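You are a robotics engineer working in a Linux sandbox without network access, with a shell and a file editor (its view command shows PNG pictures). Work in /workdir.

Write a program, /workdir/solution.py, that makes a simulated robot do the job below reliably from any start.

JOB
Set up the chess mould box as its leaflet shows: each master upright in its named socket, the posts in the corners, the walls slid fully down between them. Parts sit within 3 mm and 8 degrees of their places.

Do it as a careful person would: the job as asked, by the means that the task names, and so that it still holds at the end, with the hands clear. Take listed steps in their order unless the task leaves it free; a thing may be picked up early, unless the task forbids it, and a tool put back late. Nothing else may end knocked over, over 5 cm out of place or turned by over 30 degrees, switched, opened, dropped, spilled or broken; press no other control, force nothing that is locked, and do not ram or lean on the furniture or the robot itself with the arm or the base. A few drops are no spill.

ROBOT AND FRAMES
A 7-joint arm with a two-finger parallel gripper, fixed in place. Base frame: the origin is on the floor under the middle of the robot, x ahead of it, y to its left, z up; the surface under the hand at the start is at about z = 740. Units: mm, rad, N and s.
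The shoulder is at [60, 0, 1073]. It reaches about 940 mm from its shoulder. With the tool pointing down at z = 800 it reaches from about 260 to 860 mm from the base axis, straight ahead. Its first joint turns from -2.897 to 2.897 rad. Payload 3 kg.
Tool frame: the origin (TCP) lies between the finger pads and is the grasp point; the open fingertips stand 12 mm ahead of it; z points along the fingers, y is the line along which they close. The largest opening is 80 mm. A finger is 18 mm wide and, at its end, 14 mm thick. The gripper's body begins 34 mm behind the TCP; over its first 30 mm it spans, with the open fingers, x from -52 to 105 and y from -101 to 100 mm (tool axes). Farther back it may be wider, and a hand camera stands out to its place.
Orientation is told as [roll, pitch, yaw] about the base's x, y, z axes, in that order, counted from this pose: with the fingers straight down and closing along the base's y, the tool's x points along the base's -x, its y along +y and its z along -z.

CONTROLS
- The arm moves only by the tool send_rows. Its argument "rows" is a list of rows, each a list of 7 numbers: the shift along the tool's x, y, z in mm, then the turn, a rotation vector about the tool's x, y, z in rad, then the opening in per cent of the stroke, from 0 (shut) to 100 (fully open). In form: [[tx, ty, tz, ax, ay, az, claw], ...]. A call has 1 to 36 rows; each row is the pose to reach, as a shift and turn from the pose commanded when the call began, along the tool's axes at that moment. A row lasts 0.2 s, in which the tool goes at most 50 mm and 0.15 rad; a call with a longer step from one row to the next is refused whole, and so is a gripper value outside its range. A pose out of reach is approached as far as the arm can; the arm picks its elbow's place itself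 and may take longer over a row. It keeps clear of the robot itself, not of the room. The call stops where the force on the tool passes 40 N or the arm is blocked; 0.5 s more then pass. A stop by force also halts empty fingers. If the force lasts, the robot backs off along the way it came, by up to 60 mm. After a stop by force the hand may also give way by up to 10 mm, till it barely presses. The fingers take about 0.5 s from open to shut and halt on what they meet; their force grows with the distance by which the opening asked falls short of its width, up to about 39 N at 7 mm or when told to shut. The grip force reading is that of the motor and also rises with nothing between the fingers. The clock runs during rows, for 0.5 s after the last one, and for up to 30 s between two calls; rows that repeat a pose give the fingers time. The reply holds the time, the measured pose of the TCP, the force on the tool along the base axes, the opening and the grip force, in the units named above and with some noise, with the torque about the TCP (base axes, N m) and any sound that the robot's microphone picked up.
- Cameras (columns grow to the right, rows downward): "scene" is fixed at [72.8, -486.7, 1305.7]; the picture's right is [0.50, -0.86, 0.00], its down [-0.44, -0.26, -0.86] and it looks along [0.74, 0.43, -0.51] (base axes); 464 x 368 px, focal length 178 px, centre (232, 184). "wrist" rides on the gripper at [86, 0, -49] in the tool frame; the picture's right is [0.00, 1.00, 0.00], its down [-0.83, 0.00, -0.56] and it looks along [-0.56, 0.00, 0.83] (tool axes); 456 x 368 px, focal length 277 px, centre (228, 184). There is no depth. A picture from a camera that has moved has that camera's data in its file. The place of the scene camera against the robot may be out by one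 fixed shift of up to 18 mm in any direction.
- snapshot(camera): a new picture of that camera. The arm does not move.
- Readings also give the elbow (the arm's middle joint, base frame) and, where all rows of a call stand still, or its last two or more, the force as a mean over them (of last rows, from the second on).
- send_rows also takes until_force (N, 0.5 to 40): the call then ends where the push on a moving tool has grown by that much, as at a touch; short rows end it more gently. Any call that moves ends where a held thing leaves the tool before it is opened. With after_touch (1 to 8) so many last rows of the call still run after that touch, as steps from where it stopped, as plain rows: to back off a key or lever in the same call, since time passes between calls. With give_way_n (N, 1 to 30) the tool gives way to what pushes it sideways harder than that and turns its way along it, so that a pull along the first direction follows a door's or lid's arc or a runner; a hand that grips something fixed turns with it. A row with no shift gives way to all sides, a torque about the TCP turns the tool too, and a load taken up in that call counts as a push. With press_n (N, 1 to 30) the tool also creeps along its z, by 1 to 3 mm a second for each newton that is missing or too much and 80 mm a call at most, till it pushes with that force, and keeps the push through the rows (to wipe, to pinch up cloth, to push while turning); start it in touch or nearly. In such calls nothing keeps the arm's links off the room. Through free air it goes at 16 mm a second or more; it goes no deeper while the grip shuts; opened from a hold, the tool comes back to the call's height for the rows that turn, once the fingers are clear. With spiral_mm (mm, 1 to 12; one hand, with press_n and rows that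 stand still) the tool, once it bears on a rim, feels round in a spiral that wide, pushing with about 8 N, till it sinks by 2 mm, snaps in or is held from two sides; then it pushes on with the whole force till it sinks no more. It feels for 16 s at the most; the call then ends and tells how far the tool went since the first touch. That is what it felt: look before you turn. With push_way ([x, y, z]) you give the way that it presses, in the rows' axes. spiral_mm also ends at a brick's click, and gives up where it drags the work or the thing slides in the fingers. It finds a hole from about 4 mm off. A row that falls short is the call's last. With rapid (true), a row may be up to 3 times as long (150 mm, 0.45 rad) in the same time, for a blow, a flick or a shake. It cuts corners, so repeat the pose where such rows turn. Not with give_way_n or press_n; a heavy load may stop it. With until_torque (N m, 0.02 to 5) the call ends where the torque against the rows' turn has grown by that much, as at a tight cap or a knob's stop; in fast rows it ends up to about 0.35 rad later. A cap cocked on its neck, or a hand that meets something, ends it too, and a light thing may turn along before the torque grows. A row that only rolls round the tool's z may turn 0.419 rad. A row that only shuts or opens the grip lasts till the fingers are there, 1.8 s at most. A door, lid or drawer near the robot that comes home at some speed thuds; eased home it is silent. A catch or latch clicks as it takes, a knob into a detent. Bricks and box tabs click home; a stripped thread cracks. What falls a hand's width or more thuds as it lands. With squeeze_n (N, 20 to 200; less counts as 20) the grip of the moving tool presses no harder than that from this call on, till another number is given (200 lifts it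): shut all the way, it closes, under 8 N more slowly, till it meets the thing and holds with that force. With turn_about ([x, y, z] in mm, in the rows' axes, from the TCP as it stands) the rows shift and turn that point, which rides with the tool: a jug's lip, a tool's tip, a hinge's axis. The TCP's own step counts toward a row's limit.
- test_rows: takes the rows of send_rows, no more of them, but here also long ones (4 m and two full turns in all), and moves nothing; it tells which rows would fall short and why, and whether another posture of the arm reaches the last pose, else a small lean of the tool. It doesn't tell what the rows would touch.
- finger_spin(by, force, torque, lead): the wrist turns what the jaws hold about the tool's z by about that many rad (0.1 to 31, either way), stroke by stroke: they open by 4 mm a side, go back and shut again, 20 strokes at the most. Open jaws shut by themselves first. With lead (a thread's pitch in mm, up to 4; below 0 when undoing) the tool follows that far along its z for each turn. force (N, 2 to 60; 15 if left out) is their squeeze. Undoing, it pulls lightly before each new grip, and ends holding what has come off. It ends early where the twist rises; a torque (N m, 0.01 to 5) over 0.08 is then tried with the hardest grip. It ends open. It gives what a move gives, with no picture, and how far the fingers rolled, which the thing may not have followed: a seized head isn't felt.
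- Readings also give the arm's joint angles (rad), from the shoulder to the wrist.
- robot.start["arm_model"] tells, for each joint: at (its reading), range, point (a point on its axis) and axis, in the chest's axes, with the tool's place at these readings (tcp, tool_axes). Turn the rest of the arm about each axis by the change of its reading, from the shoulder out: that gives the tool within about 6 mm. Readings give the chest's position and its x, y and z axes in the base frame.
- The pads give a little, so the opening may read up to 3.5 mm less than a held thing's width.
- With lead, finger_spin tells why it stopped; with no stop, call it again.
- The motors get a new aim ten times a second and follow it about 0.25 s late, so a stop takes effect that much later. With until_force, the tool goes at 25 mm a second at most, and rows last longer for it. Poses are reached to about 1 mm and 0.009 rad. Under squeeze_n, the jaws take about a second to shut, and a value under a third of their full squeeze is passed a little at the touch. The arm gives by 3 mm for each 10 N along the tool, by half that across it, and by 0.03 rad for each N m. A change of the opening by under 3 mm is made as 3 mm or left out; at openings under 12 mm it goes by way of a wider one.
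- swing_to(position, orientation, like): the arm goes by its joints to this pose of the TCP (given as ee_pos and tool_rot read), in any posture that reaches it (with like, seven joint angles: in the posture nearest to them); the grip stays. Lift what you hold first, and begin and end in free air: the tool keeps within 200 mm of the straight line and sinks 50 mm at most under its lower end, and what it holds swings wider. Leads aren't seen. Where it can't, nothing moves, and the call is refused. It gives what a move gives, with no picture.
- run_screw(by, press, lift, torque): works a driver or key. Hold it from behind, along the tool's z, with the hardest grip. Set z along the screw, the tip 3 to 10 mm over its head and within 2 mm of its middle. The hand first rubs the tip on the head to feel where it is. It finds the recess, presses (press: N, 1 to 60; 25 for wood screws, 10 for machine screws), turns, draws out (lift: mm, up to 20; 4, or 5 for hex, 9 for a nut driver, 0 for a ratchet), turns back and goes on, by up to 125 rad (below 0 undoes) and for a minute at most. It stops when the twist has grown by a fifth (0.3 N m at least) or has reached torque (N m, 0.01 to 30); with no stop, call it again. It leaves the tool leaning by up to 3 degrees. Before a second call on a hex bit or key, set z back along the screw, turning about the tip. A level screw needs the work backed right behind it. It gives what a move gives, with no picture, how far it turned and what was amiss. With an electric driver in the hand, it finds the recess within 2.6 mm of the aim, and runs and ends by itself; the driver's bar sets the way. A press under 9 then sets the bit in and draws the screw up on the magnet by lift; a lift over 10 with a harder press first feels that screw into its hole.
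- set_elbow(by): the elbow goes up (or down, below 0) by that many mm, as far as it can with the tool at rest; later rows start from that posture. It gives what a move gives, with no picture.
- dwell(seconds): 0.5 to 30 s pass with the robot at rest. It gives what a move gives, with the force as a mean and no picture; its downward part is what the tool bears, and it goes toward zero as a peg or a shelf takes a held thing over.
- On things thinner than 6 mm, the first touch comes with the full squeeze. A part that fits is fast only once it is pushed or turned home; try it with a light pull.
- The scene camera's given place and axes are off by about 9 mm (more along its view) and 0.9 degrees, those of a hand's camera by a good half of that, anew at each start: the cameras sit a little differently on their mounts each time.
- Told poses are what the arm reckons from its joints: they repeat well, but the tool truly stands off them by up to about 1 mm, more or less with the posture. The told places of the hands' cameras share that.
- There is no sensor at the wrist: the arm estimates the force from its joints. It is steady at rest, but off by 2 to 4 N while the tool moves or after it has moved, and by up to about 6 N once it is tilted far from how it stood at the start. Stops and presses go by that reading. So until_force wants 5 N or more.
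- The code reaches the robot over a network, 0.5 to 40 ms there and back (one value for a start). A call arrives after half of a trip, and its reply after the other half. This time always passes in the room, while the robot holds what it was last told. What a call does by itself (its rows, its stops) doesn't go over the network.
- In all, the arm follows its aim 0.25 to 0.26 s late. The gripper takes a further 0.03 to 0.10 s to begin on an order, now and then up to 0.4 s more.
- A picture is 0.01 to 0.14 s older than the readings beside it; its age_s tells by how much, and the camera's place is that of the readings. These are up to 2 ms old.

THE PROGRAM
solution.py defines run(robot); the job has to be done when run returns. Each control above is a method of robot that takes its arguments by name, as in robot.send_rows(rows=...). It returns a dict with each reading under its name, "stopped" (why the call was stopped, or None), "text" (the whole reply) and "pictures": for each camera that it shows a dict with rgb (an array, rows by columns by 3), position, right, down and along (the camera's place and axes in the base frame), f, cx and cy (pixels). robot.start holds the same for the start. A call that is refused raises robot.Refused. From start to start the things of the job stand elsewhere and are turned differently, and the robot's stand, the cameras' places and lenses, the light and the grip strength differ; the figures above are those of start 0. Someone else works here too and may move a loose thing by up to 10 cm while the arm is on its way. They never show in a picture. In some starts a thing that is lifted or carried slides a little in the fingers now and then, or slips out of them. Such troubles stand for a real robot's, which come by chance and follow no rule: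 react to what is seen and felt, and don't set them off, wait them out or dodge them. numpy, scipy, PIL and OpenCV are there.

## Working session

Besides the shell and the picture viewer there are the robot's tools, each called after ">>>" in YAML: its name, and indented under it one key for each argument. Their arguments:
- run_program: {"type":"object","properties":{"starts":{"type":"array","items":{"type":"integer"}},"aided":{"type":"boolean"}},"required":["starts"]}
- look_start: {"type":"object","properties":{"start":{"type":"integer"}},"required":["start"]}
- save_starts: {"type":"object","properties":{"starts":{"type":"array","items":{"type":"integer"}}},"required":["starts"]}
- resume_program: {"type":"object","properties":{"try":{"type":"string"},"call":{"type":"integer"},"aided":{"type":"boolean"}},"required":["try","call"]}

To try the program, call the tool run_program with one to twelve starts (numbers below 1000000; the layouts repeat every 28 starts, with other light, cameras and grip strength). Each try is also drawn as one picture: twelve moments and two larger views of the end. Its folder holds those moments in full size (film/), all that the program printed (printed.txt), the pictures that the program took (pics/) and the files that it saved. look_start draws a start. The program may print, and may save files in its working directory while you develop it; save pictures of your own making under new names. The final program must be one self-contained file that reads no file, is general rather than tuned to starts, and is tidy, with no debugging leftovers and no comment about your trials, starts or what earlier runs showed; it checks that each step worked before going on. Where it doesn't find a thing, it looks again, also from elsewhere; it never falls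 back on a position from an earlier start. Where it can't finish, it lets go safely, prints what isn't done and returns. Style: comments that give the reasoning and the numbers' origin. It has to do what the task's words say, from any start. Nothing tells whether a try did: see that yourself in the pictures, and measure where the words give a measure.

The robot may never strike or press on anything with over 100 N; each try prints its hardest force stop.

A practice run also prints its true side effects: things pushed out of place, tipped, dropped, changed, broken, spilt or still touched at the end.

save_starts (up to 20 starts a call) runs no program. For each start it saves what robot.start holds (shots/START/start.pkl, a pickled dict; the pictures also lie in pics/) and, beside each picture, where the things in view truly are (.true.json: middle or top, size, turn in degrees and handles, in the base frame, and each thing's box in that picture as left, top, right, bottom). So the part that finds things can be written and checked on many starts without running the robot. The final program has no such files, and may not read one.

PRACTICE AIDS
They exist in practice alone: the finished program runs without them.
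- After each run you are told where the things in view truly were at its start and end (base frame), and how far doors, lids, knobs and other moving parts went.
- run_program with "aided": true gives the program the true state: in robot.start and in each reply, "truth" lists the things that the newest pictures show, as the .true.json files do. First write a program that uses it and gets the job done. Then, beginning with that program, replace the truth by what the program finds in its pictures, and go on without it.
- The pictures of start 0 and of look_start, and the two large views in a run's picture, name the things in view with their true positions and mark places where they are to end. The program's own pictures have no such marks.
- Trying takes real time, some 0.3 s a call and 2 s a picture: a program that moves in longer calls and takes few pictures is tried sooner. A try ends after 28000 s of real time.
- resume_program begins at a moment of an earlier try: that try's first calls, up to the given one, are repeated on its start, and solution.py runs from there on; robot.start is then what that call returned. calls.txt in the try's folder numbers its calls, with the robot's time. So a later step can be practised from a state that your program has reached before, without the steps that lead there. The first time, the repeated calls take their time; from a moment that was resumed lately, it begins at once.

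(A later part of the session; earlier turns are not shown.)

View /workdir/v/scene0.png

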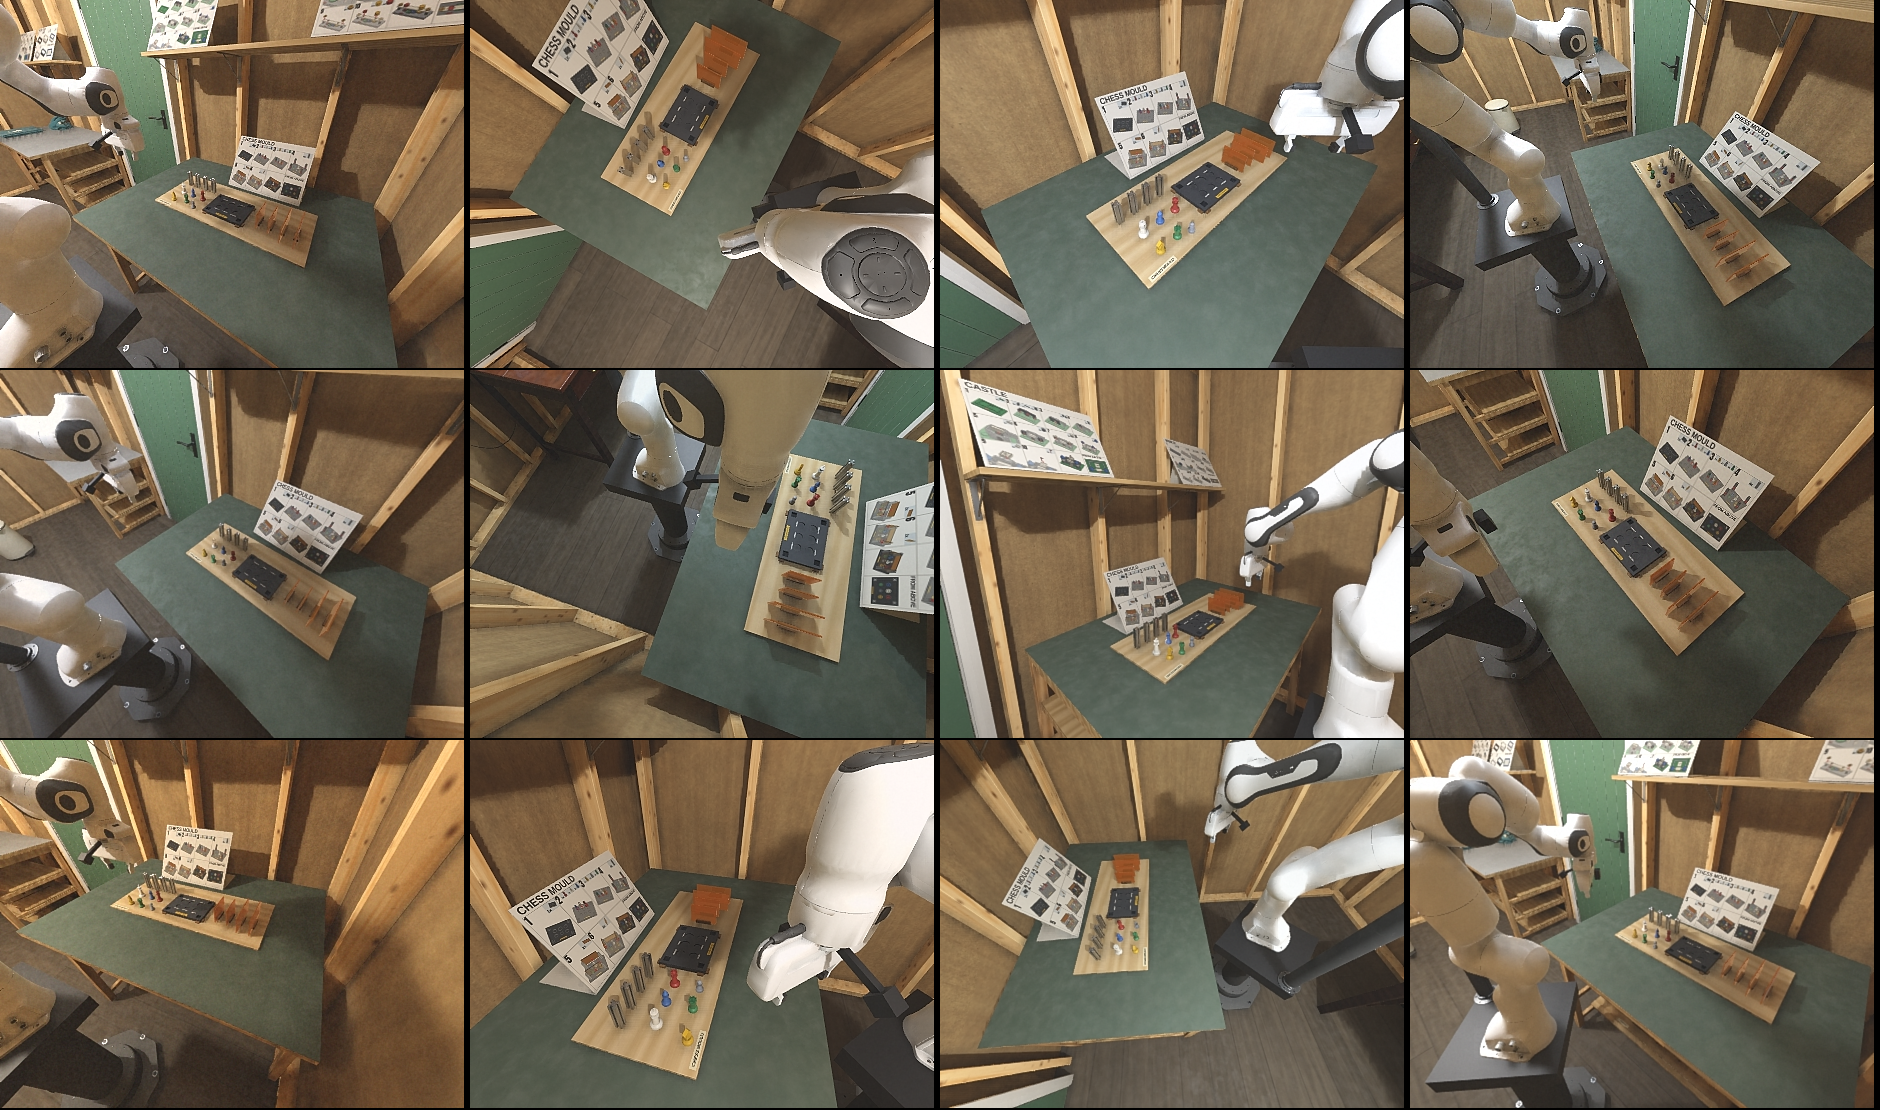

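View /workdir/v/wrist0.png

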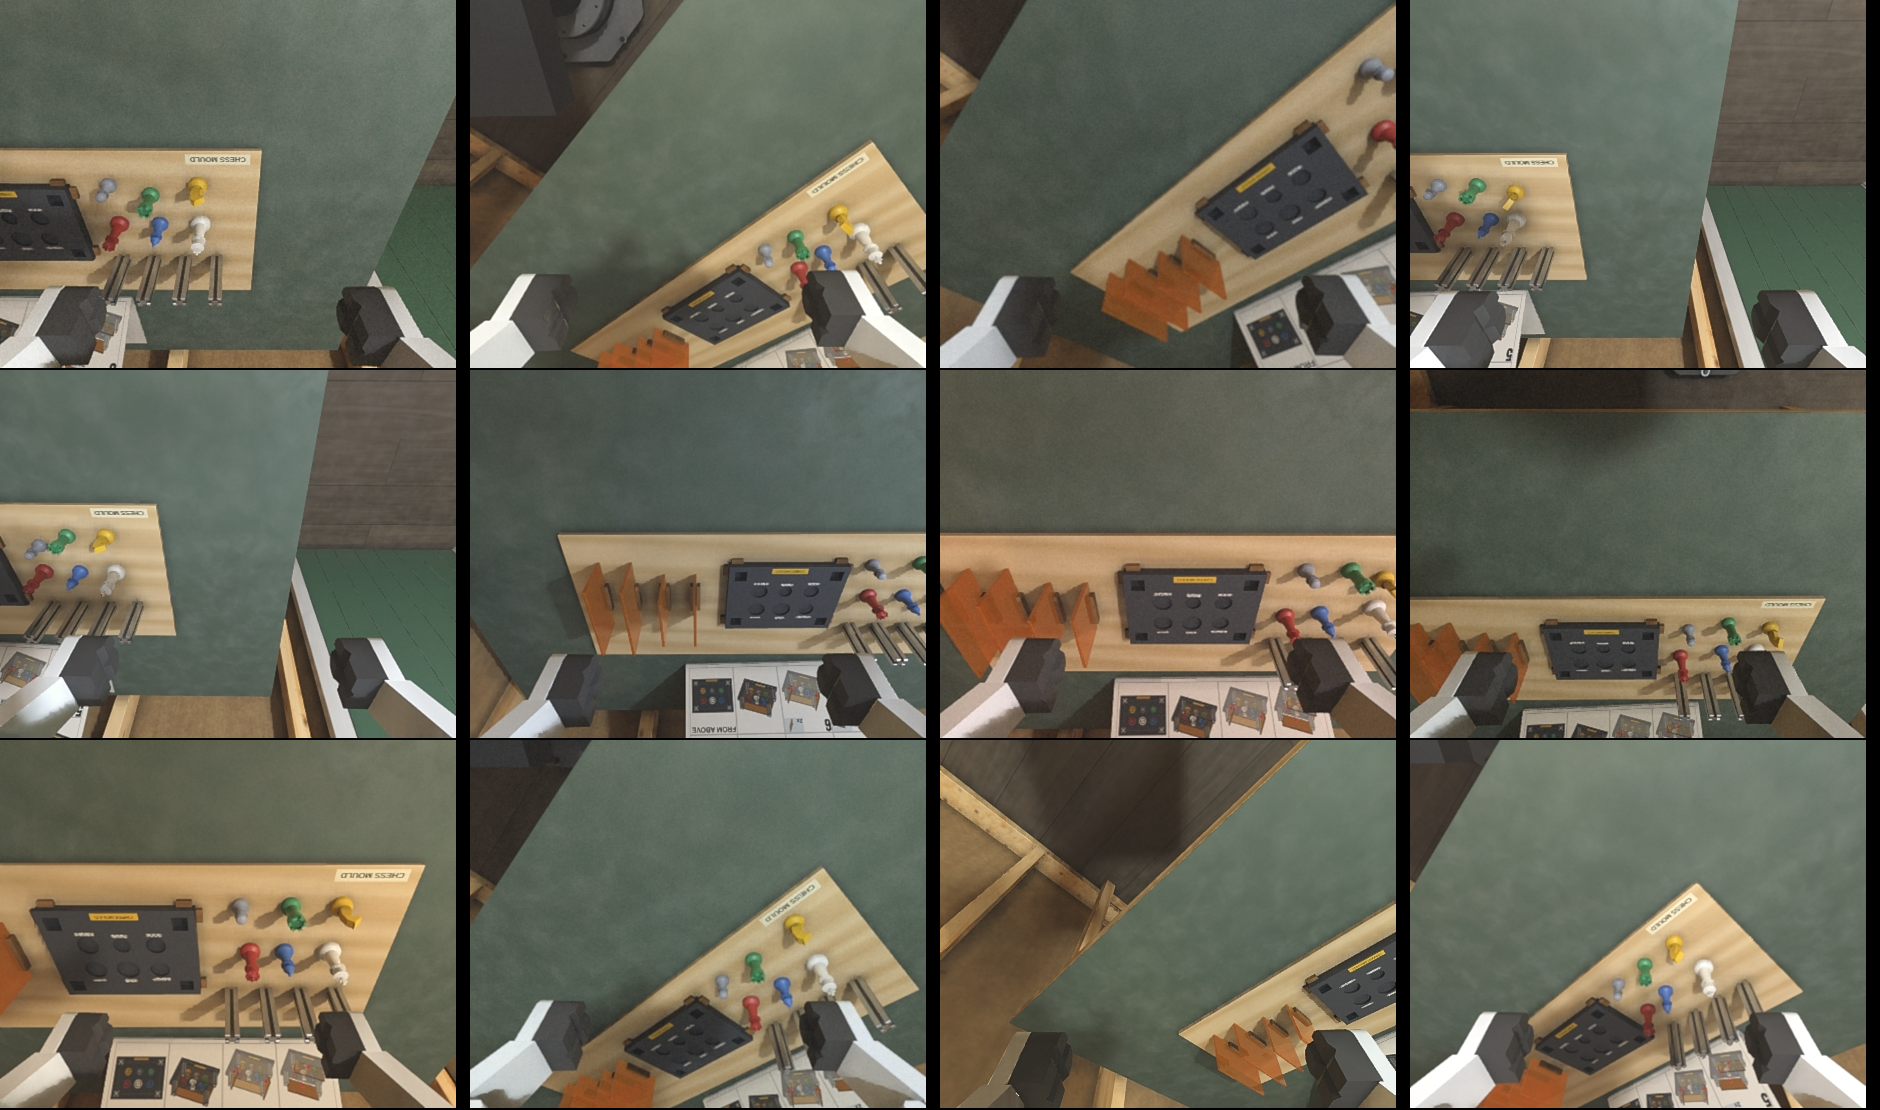

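```bash
cd /workdir && cat > summ2.py <<'E'
import pickle, json, numpy as np
for s in range(28):
    d=pickle.load(open(f'shots/{s}/start.pkl','rb'))
    th={}
    for c in ['scene','wrist']:
        for t in json.load(open(f'shots/{s}/pics/000_{c}.true.json'))['things']:
            th[(t['name'],tuple(t['centre']))]=t
    T=list(th.values())
    sw=[t for t in T if t['name'].startswith('short')]
    lw=[t for t in T if t['name'].startswith('long')]
    yaw=sw[0]['yaw']; a=np.radians(yaw); R=np.array([[np.cos(a),-np.sin(a)],[np.sin(a),np.cos(a)]])
    o=np.mean([t['centre'][:2] for t in sw+lw],0)+R@[0,242.5]
    print('==',s,'base',o.round(),'yaw',yaw, len(sw),len(lw))
    print('   ',' '.join(f"{t['name'].split()[1][:4]}{tuple(int(v) for v in (R.T@(t['centre'][:2]-o)).round())}y{(t['yaw']-yaw+180)%360-180:.0f}" for t in sorted(T,key=lambda t:t['name'])))
E
python3 summ2.py
```

```text
== 0 base [ 660. -135.] yaw 0.0 2 2
    bish(0, 225)y-90 rook(-58, 219)y21 pawn(-75, 160)y-90 moul(0, -325)y0 moul(0, -270)y0 quee(0, 160)y-90 moul(0, -215)y0 moul(0, -160)y0 corn(85, 150)y-90 corn(85, 205)y-90 corn(85, 260)y-90 corn(85, 315)y-90 king(0, 290)y-90 knig(-75, 290)y-90
== 1 base [562. 442.] yaw 45.0 2 2
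    bish(0, 225)y-90 rook(-63, 213)y137 pawn(-75, 160)y-90 moul(0, -325)y0 moul(0, -270)y0 quee(6, 173)y-23 moul(0, -215)y0 moul(0, -160)y0 corn(85, 150)y-90 corn(85, 205)y-90 corn(85, 260)y-90 corn(86, 315)y-90 king(0, 290)y-90 knig(-59, 287)y12
== 2 base [633. 371.] yaw 45.0 2 2
    bish(0, 225)y-90 moul(25, 0)y-90 rook(-75, 225)y-90 pawn(-90, 180)y140 moul(0, -325)y0 moul(0, -270)y0 base(0, 0)y-90 quee(0, 160)y-90 moul(0, -215)y0 moul(0, -160)y0 corn(85, 150)y-90 corn(85, 205)y-90 corn(85, 260)y-90 corn(85, 315)y-90 king(0, 290)y-90 knig(-75, 290)y-90
== 3 base [ 660. -235.] yaw 0.0 2 2
    bish(0, 225)y-90 rook(-75, 225)y-90 pawn(-75, 160)y-90 moul(0, -325)y0 moul(0, -270)y0 quee(0, 160)y-90 moul(0, -215)y0 moul(0, -160)y0 corn(85, 150)y-90 corn(85, 205)y-90 corn(85, 260)y-90 corn(85, 315)y-90 king(2, 271)y-90 knig(-61, 285)y-45
== 4 base [ 660. -285.] yaw 0.0 2 2
    bish(0, 225)y-90 rook(-75, 225)y-90 pawn(-56, 172)y115 moul(0, -325)y0 moul(0, -270)y0 quee(0, 160)y-90 moul(0, -215)y0 moul(0, -160)y0 corn(85, 150)y-90 corn(85, 205)y-90 corn(85, 260)y-90 corn(85, 315)y-90 king(0, 290)y-90 knig(-75, 290)y-90
== 5 base [ 660. -135.] yaw 0.0 2 2
    bish(0, 225)y-90 rook(-75, 225)y-90 pawn(-71, 143)y11 moul(0, -325)y0 moul(0, -270)y0 base(0, 0)y-90 quee(0, 160)y-90 moul(0, -215)y0 moul(0, -160)y0 corn(85, 150)y-90 corn(85, 205)y-90 corn(85, 260)y-90 corn(85, 315)y-90 king(0, 290)y-90 knig(-75, 290)y-90
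== 6 base [ 660. -235.] yaw 0.0 2 2
    bish(12, 207)y2 moul(25, 0)y-90 rook(-75, 225)y-90 pawn(-75, 160)y-90 moul(0, -325)y0 moul(0, -270)y0 base(0, 0)y-90 quee(19, 153)y100 moul(0, -215)y0 moul(0, -160)y0 corn(85, 150)y-90 corn(85, 205)y-90 corn(85, 260)y-90 corn(85, 315)y-90 king(0, 290)y-90 knig(-59, 278)y42
== 7 base [ 660. -285.] yaw 0.0 2 2
    bish(0, 225)y-90 rook(-75, 225)y-90 pawn(-60, 155)y147 moul(0, -325)y0 moul(0, -270)y0 quee(15, 147)y2 moul(0, -215)y0 moul(0, -160)y0 corn(85, 150)y-90 corn(85, 205)y-90 corn(85, 260)y-90 corn(85, 315)y-90 king(0, 290)y-90 knig(-63, 301)y-27
== 8 base [ 660. -185.] yaw 0.0 2 2
    bish(0, 225)y-90 moul(25, 0)y-90 rook(-75, 225)y-90 pawn(-75, 160)y-90 moul(0, -325)y0 moul(0, -270)y0 base(0, 0)y-90 quee(0, 176)y176 moul(0, -215)y0 moul(0, -160)y0 corn(85, 150)y-90 corn(85, 205)y-90 corn(85, 260)y-90 corn(85, 315)y-90 king(0, 290)y-90 knig(-75, 290)y-90
== 9 base [633. 371.] yaw 45.0 2 2
    bish(0, 225)y-90 rook(-75, 225)y-90 pawn(-75, 160)y-90 moul(0, -325)y0 moul(0, -270)y0 quee(0, 160)y-90 moul(0, -215)y0 moul(0, -160)y0 corn(85, 150)y-90 corn(85, 205)y-90 corn(85, 260)y-90 corn(85, 315)y-90 king(0, 290)y-90 knig(-88, 308)y-116
== 10 base [668. 336.] yaw 45.0 2 2
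    bish(0, 225)y-90 rook(-75, 225)y-90 moul(0, -325)y0 moul(0, -270)y0 quee(0, 160)y-90 moul(0, -215)y0 moul(0, -160)y0 corn(85, 150)y-90 corn(85, 205)y-90 corn(85, 260)y-90 corn(86, 315)y-90 king(0, 290)y-90 knig(-75, 290)y-90
== 11 base [668. 336.] yaw 45.0 2 2
    bish(-2, 206)y-94 rook(-75, 225)y-90 pawn(-75, 160)y-90 moul(0, -325)y0 moul(0, -270)y0 quee(12, 148)y105 moul(0, -215)y0 moul(0, -160)y0 corn(85, 150)y-90 corn(85, 205)y-90 corn(85, 260)y-90 corn(86, 315)y-90 king(0, 290)y-90 knig(-75, 290)y-90
== 12 base [668. 336.] yaw 45.0 2 2
    moul(0, -325)y0 moul(0, -270)y0 quee(12, 145)y76 moul(0, -215)y0 moul(0, -160)y0 corn(85, 150)y-90 corn(85, 205)y-90 corn(85, 260)y-90 corn(86, 315)y-90 king(0, 290)y-90
== 13 base [704. 300.] yaw 45.0 2 2
    bish(0, 226)y-90 rook(-75, 226)y-90 pawn(-75, 161)y-90 moul(0, -325)y0 moul(0, -269)y0 quee(0, 161)y-90 moul(0, -216)y0 moul(0, -160)y0 corn(86, 150)y-90 corn(86, 205)y-90 corn(85, 260)y-90 corn(85, 315)y-90 king(1, 290)y-90 knig(-92, 272)y-91
== 14 base [ 660. -135.] yaw 0.0 2 2
    bish(0, 225)y-90 rook(-75, 225)y-90 pawn(-75, 160)y-90 moul(0, -325)y0 moul(0, -270)y0 quee(-9, 147)y-64 moul(0, -215)y0 moul(0, -160)y0 corn(85, 150)y-90 corn(85, 205)y-90 corn(85, 260)y-90 corn(85, 315)y-90 king(2, 277)y71 knig(-75, 290)y-90
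== 15 base [633. 371.] yaw 45.0 2 2
    bish(0, 225)y-90 rook(-75, 225)y-90 pawn(-75, 160)y-90 moul(0, -325)y0 moul(0, -270)y0 quee(-5, 170)y134 moul(0, -215)y0 moul(0, -160)y0 corn(85, 150)y-90 corn(85, 205)y-90 corn(85, 260)y-90 corn(85, 315)y-90 king(0, 290)y-90 knig(-75, 290)y-90
== 16 base [668. 336.] yaw 45.0 2 2
    bish(0, 225)y-90 moul(25, 0)y-90 rook(-75, 225)y-90 pawn(-75, 160)y-90 moul(0, -325)y0 moul(0, -270)y0 base(0, 0)y-90 quee(0, 160)y-90 moul(0, -215)y0 moul(0, -160)y0 corn(85, 150)y-90 corn(85, 205)y-90 corn(85, 260)y-90 corn(86, 315)y-90 king(17, 274)y138 knig(-75, 290)y-90
== 17 base [ 660. -185.] yaw 0.0 2 2
    bish(0, 225)y-90 moul(25, 0)y-90 rook(-75, 225)y-90 pawn(-75, 160)y-90 moul(0, -325)y0 moul(0, -270)y0 base(0, 0)y-90 quee(-2, 171)y-91 moul(0, -215)y0 moul(0, -160)y0 corn(85, 150)y-90 corn(85, 205)y-90 corn(85, 260)y-90 corn(85, 315)y-90 king(0, 290)y-90 knig(-75, 290)y-90
== 18 base [562. 442.] yaw 45.0 2 2
    bish(0, 225)y-90 rook(-75, 225)y-90 pawn(-77, 178)y39 moul(0, -325)y0 moul(0, -270)y0 quee(0, 160)y-90 moul(0, -215)y0 moul(0, -160)y0 corn(85, 150)y-90 corn(85, 205)y-90 corn(85, 260)y-90 corn(86, 315)y-90 king(0, 290)y-90 knig(-75, 290)y-90
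== 19 base [598. 407.] yaw 45.0 2 2
    bish(0, 225)y-90 rook(-95, 231)y89 pawn(-75, 160)y-90 moul(0, -325)y0 moul(0, -270)y0 quee(15, 152)y95 moul(1, -215)y0 moul(0, -161)y0 corn(85, 150)y-90 corn(85, 205)y-90 corn(85, 260)y-90 corn(85, 315)y-90 king(0, 290)y-90 knig(-75, 290)y-90
== 20 base [ 660. -185.] yaw 0.0 2 2
    bish(0, 225)y-90 moul(25, 0)y-90 rook(-75, 225)y-90 pawn(-85, 175)y29 moul(0, -325)y0 moul(0, -270)y0 base(0, 0)y-90 quee(0, 160)y-90 moul(0, -215)y0 moul(0, -160)y0 corn(85, 150)y-90 corn(85, 205)y-90 corn(85, 260)y-90 corn(85, 315)y-90 king(-9, 292)y-104 knig(-75, 290)y-90
== 21 base [660. -85.] yaw 0.0 2 2
    bish(0, 225)y-90 moul(25, 0)y-90 rook(-75, 225)y-90 pawn(-66, 144)y61 moul(0, -325)y0 moul(0, -270)y0 base(0, 0)y-90 quee(0, 160)y-90 moul(0, -215)y0 moul(0, -160)y0 corn(85, 150)y-90 corn(85, 205)y-90 corn(85, 260)y-90 corn(85, 315)y-90 king(11, 276)y-31 knig(-59, 278)y44
== 22 base [598. 407.] yaw 45.0 2 2
    bish(0, 225)y-90 rook(-85, 245)y-23 pawn(-75, 160)y-90 moul(0, -325)y0 moul(0, -270)y0 quee(0, 160)y-90 moul(1, -215)y0 moul(0, -161)y0 corn(85, 150)y-90 corn(85, 205)y-90 corn(85, 260)y-90 corn(85, 315)y-90 king(0, 290)y-90 knig(-75, 290)y-90
== 23 base [ 660. -235.] yaw 0.0 2 2
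    bish(0, 225)y-90 moul(25, 0)y-90 rook(-75, 225)y-90 pawn(-75, 160)y-90 moul(0, -325)y0 moul(0, -270)y0 base(0, 0)y-90 quee(0, 160)y-90 moul(0, -215)y0 moul(0, -160)y0 corn(85, 150)y-90 corn(85, 205)y-90 corn(85, 260)y-90 corn(85, 315)y-90 king(0, 290)y-90 knig(-92, 284)y35
== 24 base [ 660. -185.] yaw 0.0 2 2
    bish(0, 225)y-90 rook(-75, 225)y-90 pawn(-75, 160)y-90 moul(0, -325)y0 moul(0, -270)y0 base(0, 0)y-90 quee(0, 160)y-90 moul(0, -215)y0 moul(0, -160)y0 corn(85, 150)y-90 corn(85, 205)y-90 corn(85, 260)y-90 corn(85, 315)y-90 king(15, 304)y32 knig(-78, 302)y60
== 25 base [ 660. -185.] yaw 0.0 2 2
    bish(0, 225)y-90 moul(25, 0)y-90 rook(-75, 225)y-90 pawn(-75, 160)y-90 moul(0, -325)y0 moul(0, -270)y0 base(0, 0)y-90 quee(0, 160)y-90 moul(0, -215)y0 moul(0, -160)y0 corn(85, 150)y-90 corn(85, 205)y-90 corn(85, 260)y-90 corn(85, 315)y-90 king(15, 296)y81 knig(-75, 290)y-90
== 26 base [ 660. -235.] yaw 0.0 2 2
    bish(-17, 214)y-164 rook(-75, 225)y-90 pawn(-66, 166)y116 moul(0, -325)y0 moul(0, -270)y0 quee(0, 160)y-90 moul(0, -215)y0 moul(0, -160)y0 corn(85, 150)y-90 corn(85, 205)y-90 corn(85, 260)y-90 corn(85, 315)y-90 king(0, 290)y-90 knig(-75, 290)y-90
== 27 base [633. 371.] yaw 45.0 2 2
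    bish(12, 214)y-179 rook(-75, 225)y-90 pawn(-75, 160)y-90 moul(0, -325)y0 moul(0, -270)y0 quee(0, 160)y-90 moul(0, -215)y0 moul(0, -160)y0 corn(85, 150)y-90 corn(85, 205)y-90 corn(85, 260)y-90 corn(85, 315)y-90 king(0, 290)y-90 knig(-75, 290)y-90
```

View /workdir/v/scene1.png

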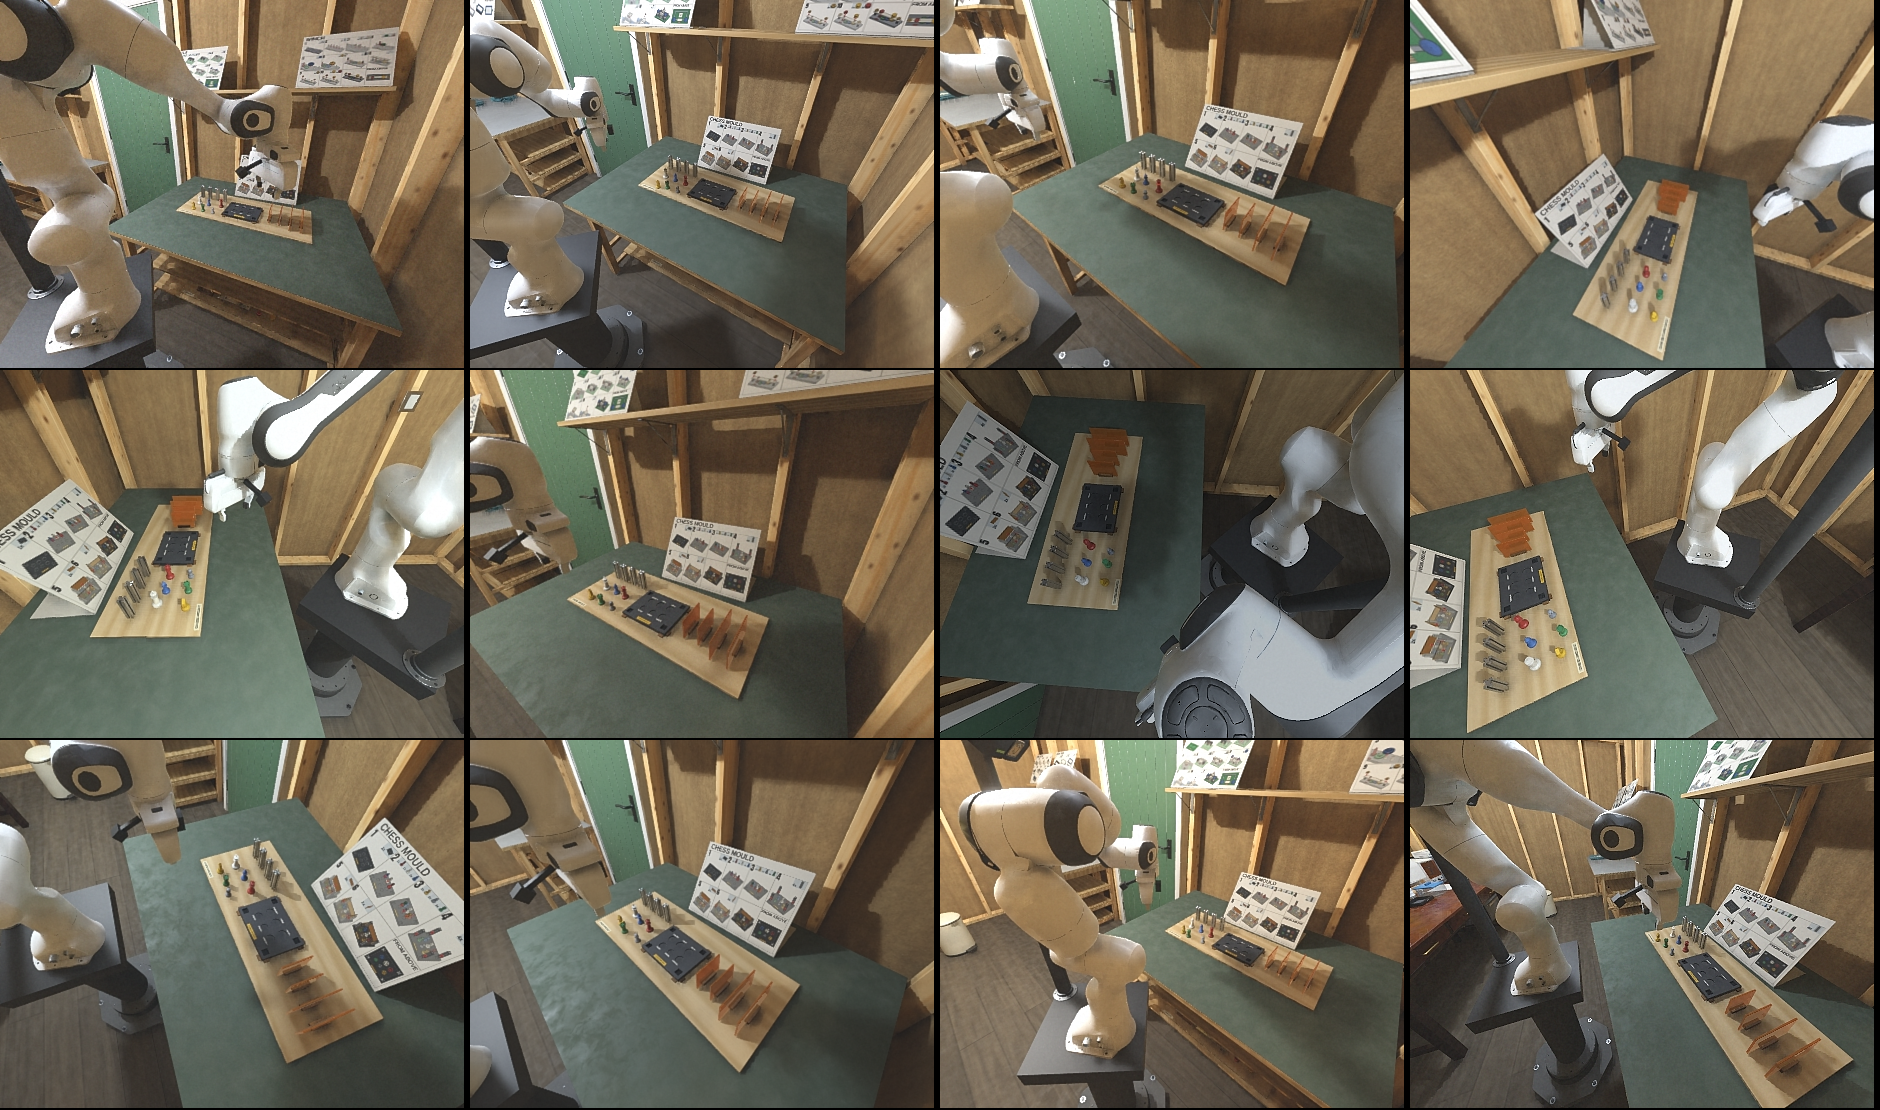

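```bash
cd /workdir && cat > lib0.py <<'E'
import numpy as np, time, pickle
from scipy.spatial.transform import Rotation as Rot
from PIL import Image
R0=np.diag([-1.,1,-1])
def rot_of(rpy): return Rot.from_euler('xyz',rpy).as_matrix()@R0
def ori(yaw=0,pitch=0,roll=0):
    return Rot.from_euler('xyz',np.radians([roll,pitch,yaw])).as_matrix()@R0
class Arm:
    def __init__(s,robot):
        s.r=robot; s.last=robot.start; s.claw=100; s.n=0
    @property
    def p(s): return np.array(s.last['ee_pos'],float)
    @property
    def R(s): return rot_of(s.last['tool_rot'])
    def go(s,p,R=None,claw=None,step=45,hold=0,**kw):
        if claw is not None: s.claw=claw
        R=s.R if R is None else R
        d=s.R.T@(np.array(p,float)-s.p); w=Rot.from_matrix(s.R.T@R).as_rotvec()
        n=int(max(1,np.ceil(np.linalg.norm(d)/step),np.ceil(np.linalg.norm(w)/0.14)))
        rows=[[*map(float,d*k/n),*map(float,w*k/n),s.claw] for k in range(1,n+1)]
        rows+=[rows[-1]]*hold
        t=time.time()
        s.last=s.r.send_rows(rows=rows,**kw)
        print('go',np.round(p,1),'->',s.last['ee_pos'],s.last['tool_rot'],'F',s.last['contact_force'],'op',s.last['opening'],s.last['gripper_force'],s.last['stopped'],list(s.last.get('pictures',{})),round(time.time()-t,2))
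        return s.last
    def snap(s,name,cam='wrist'):
        t=time.time()
        r=s.r.snapshot(camera=cam)
        pic=r['pictures'][cam]
        Image.fromarray(pic['rgb']).save(name+'.png')
        pickle.dump({k:v for k,v in r.items()},open(name+'.pkl','wb'))
        print('snap',name,round(time.time()-t,2),pic['position'],pic['age_s'])
        return pic
    def look(s,name,cam_pos,yaw,pitch,roll=0):
        R=ori(yaw,pitch,roll)
        s.go(np.array(cam_pos,float)-R@[86,0,-49],R,hold=2)
        return s.snap(name)
E
cat lib0.py > solution.py; cat >> solution.py <<'E'
def run(robot):
    a=Arm(robot)
    a.look('leaf1',[640,-135,1080],0,-20)
    print(a.last['text']); print(a.last.keys())
    a.look('leaf2',[720,-135,1050],0,-20)
    a.look('leaf3',[730,-235,1020],0,-20)
    a.look('leaf4',[730,-35,1020],0,-20)
    a.look('base0',[560,-135,1000],0,0)
    a.look('base1',[560,-135,900],0,0)
    a.look('base2',[650,-135,940],0,30)
    a.look('post1',[640,100,940],0,0)
    a.look('post2',[680,100,980],0,25)
    a.look('mast1',[520,90,930],0,0)
    a.look('wall0',[520,-135,1000],0,0)
    a.look('wall1',[540,-380,960],0,0)
E
```

```text
(no output)
```

>>> run_program:
  starts: [0]
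  aided: true

```text
start 0: the program ran to its end; ended at 24 s after 24 calls; force stops 0; side effects: none; picture: runs/004_start0/film.png
truly, at the start (base frame, mm): blue bishop master middle [660.0, 90.0, 775.0], turned -90.0 degrees; white king master middle [660.0, 155.0, 782.0], turned -90.0 degrees; red queen master middle [660.0, 25.0, 779.0], turned -90.0 degrees; green rook master middle [602.0, 84.0, 771.0], turned 21.0 degrees; grey pawn master middle [585.0, 25.0, 768.0], turned -90.0 degrees; yellow knight master middle [585.0, 155.0, 774.0], turned -90.0 degrees; slotted corner post middle [745.0, 15.0, 793.0], turned -90.0 degrees; slotted corner post middle [745.0, 70.0, 793.0], turned -90.0 degrees; slotted corner post middle [745.0, 125.0, 793.0], turned -90.0 degrees; slotted corner post middle [745.0, 180.0, 793.0], turned -90.0 degrees; long mould wall middle [660.0, -460.0, 788.0], turned 0.0 degrees; long mould wall middle [660.0, -405.0, 788.0], turned 0.0 degrees; short mould wall middle [660.0, -350.0, 788.0], turned 0.0 degrees; short mould wall middle [660.0, -295.0, 788.0], turned 0.0 degrees
truly, at the end (base frame, mm): blue bishop master middle [660.0, 90.0, 775.0], turned -90.0 degrees; white king master middle [660.0, 155.0, 782.0], turned -90.0 degrees; red queen master middle [660.0, 25.0, 779.0], turned -90.0 degrees; green rook master middle [602.0, 84.0, 771.0], turned 21.0 degrees; yellow knight master middle [585.0, 155.0, 774.0], turned -90.0 degrees; slotted corner post middle [745.0, 15.0, 793.0], turned -90.0 degrees; slotted corner post middle [745.0, 70.0, 793.0], turned -90.0 degrees; slotted corner post middle [745.0, 125.0, 793.0], turned -90.0 degrees; slotted corner post middle [745.0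, 180.0, 793.0], turned -90.0 degrees; long mould wall middle [660.0, -460.0, 788.0], turned 0.0 degrees; long mould wall middle [660.0, -405.0, 788.0], turned 0.0 degrees; short mould wall middle [660.0, -350.0, 788.0], turned 0.0 degrees; short mould wall middle [660.0, -295.0, 788.0], turned 0.0 degrees; mould base middle [660.0, -135.0, 757.0], turned -90.0 degrees; chess mould parts board middle [685.0, -135.0, 750.0], turned -90.0 degrees; chess mould leaflet middle [969.0, -209.0, 873.0], turned -90.0 degrees
.15
snap leaf1 0.36 [ 639.3 -135.7 1079.9] 0.083
time_s: 2.9
ee_pos: [737.3, -135.7, 1063.1]
tool_rot: [-0.004, -0.347, 0.0]
contact_force: [0.6, 1.2, -1.6]
mean force: [0.46, 0.98, -1.38]
ft_torque: [-0.15, 0.01, -0.1]
opening: 79.9
gripper_force: 0.0
joint angles: [0.093, 0.295, -0.326, 1.824, 0.246, 0.709, -0.363]
elbow: [228.1, -11.1, 1352.8]
joints allow a turn about the tool's z of: [2.793, -3.491]
chest position: [0.2, 0.1, 1072.8]
chest axes: [[1.0, 0.0, 0.0], [0.0, 1.0, 0.0], [0.0, 0.0, 1.0]]
dict_keys(['stopped', 'text', 'time_s', 'ee_pos', 'tool_rot', 'contact_force', 'mean force', 'ft_torque', 'opening', 'gripper_force', 'joint angles', 'elbow', "joints allow a turn about the tool's z of", 'chest position', 'chest axes', 'truth', 'pictures'])
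go [ 817.6 -135.  1033.4] -> [817.1, -134.4, 1032.9] [0.005, -0.346, -0.004] F [1.3, 1.9, -0.2] op 79.9 0.1 None [] 0.6
snap leaf2 0.37 [ 719.2 -134.5 1050.4] 0.1
go [ 827.6 -235.  1003.4] -> [828.4, -235.2, 1004.0] [0.0, -0.356, 0.005] F [0.3, 0.2, -1.7] op 79.9 0.0 None [] 0.65
snap leaf3 0.41 [ 730.5 -236.1 1020.5] 0.072
go [ 827.6  -35.  1003.4] -> [828.3, -34.7, 1003.2] [-0.004, -0.351, 0.0] F [-0.2, 1.0, 0.1] op 79.9 0.0 None [] 0.8
snap leaf4 0.36 [ 730.4  -34.6 1020.3] 0.077
go [ 646. -135.  951.] -> [645.7, -135.0, 951.4] [0.002, 0.002, 0.0] F [-0.9, 2.2, 0.1] op 79.9 0.0 None [] 0.82
snap base0 0.41 [ 559.6 -135.1 1001. ] 0.091
go [ 646. -135.  851.] -> [645.5, -135.0, 851.2] [0.002, 0.002, 0.0] F [-0.5, 1.3, 0.0] op 79.9 0.0 None [] 0.66
snap base1 0.42 [ 559.2 -135.1  901. ] 0.073
go [ 700.  -135.   854.6] -> [700.0, -134.9, 854.8] [-0.002, 0.524, 0.0] F [0.5, 0.4, -0.6] op 79.9 0.1 None [] 0.75
snap base2 0.37 [ 649.5 -134.9  940.8] 0.098
go [726. 100. 891.] -> [726.4, 99.8, 891.3] [0.004, 0.0, 0.0] F [0.4, 0.3, 0.6] op 79.9 0.1 None [] 0.87
snap post1 0.38 [640.1  99.4 940.8] 0.079
go [737.2 100.  899.2] -> [737.6, 100.0, 898.9] [0.0, 0.434, -0.002] F [0.6, 0.3, 0.4] op 79.9 0.1 None [] 0.74
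snap post2 0.43 [679.9  99.9 979.9] 0.081
go [606.  90. 881.] -> [605.5, 90.4, 881.4] [-0.005, 0.003, 0.0] F [1.1, 0.8, 1.7] op 79.9 0.1 None [] 0.78
snap mast1 0.37 [519.5  90.8 930.9] 0.072
go [ 606. -135.  951.] -> [606.4, -135.9, 950.5] [0.0, -0.003, 0.002] F [0.2, 0.7, 0.7] op 79.9 0.1 None [] 0.89
snap wall0 0.37 [ 519.8 -136.2  999.4] 0.076
go [ 626. -380.  911.] -> [625.1, -379.7, 910.1] [0.004, 0.002, -0.005] F [-0.9, 1.1, 0.3] op 79.9 0.1 None [] 0.91
snap wall1 0.42 [ 538.6 -379.5  959.6] 0.08
```

```bash
cd /workdir && ls runs/004_start0 runs/004_start0/*/ | head -80; cat > sheet.py <<'E'
import sys
from PIL import Image
out=sys.argv[1]; cols=int(sys.argv[2]); sc=float(sys.argv[3]); fs=sys.argv[4:]
rot=out.endswith('_r.png')
ims=[Image.open(f).convert('RGB') for f in fs]
if rot: ims=[i.rotate(180) for i in ims]
ims=[i.resize((int(i.width*sc),int(i.height*sc)),Image.LANCZOS) for i in ims]
w=max(i.width for i in ims)+4;h=max(i.height for i in ims)+4
W=Image.new('RGB',(w*cols,h*((len(ims)+cols-1)//cols)))
for k,i in enumerate(ims): W.paste(i,(w*(k%cols),h*(k//cols)))
W.save(out)
E
D=runs/004_start0; F=$(dirname $(find $D -name leaf1.png)); python3 sheet.py v/a_r.png 2 2 $F/leaf[1-4].png;  python3 sheet.py v/b_r.png 2 2 $F/base[0-2].png $F/wall1.png; python3 sheet.py v/c_r.png 2 2 $F/post[12].png $F/mast1.png $F/wall0.png
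```

```text
runs/004_start0:
base0.pkl
base0.png
base1.pkl
base1.png
base2.pkl
base2.png
calls.txt
film
film.png
leaf1.pkl
leaf1.png
leaf2.pkl
leaf2.png
leaf3.pkl
leaf3.png
leaf4.pkl
leaf4.png
mast1.pkl
mast1.png
pics
post1.pkl
post1.png
post2.pkl
post2.png
printed.txt
solution.py
wall0.pkl
wall0.png
wall1.pkl
wall1.png

runs/004_start0/film/:
00_0s.png
01_0s.png
02_6s.png
03_6s.png
04_12s.png
05_12s.png
06_17s.png
07_17s.png
08_24s.png
09_24s.png
10_24s.png
11_24s.png

runs/004_start0/pics/:
000_scene.json
000_scene.png
000_wrist.json
000_wrist.png
002_wrist.json
002_wrist.png
004_wrist.json
004_wrist.png
007_wrist.json
007_wrist.png
009_wrist.json
009_wrist.png
011_wrist.json
011_wrist.png
014_wrist.json
014_wrist.png
016_wrist.json
016_wrist.png
018_wrist.json
018_wrist.png
021_wrist.json
021_wrist.png
023_wrist.json
023_wrist.png
025_wrist.json
025_wrist.png
028_wrist.json
028_wrist.png
```

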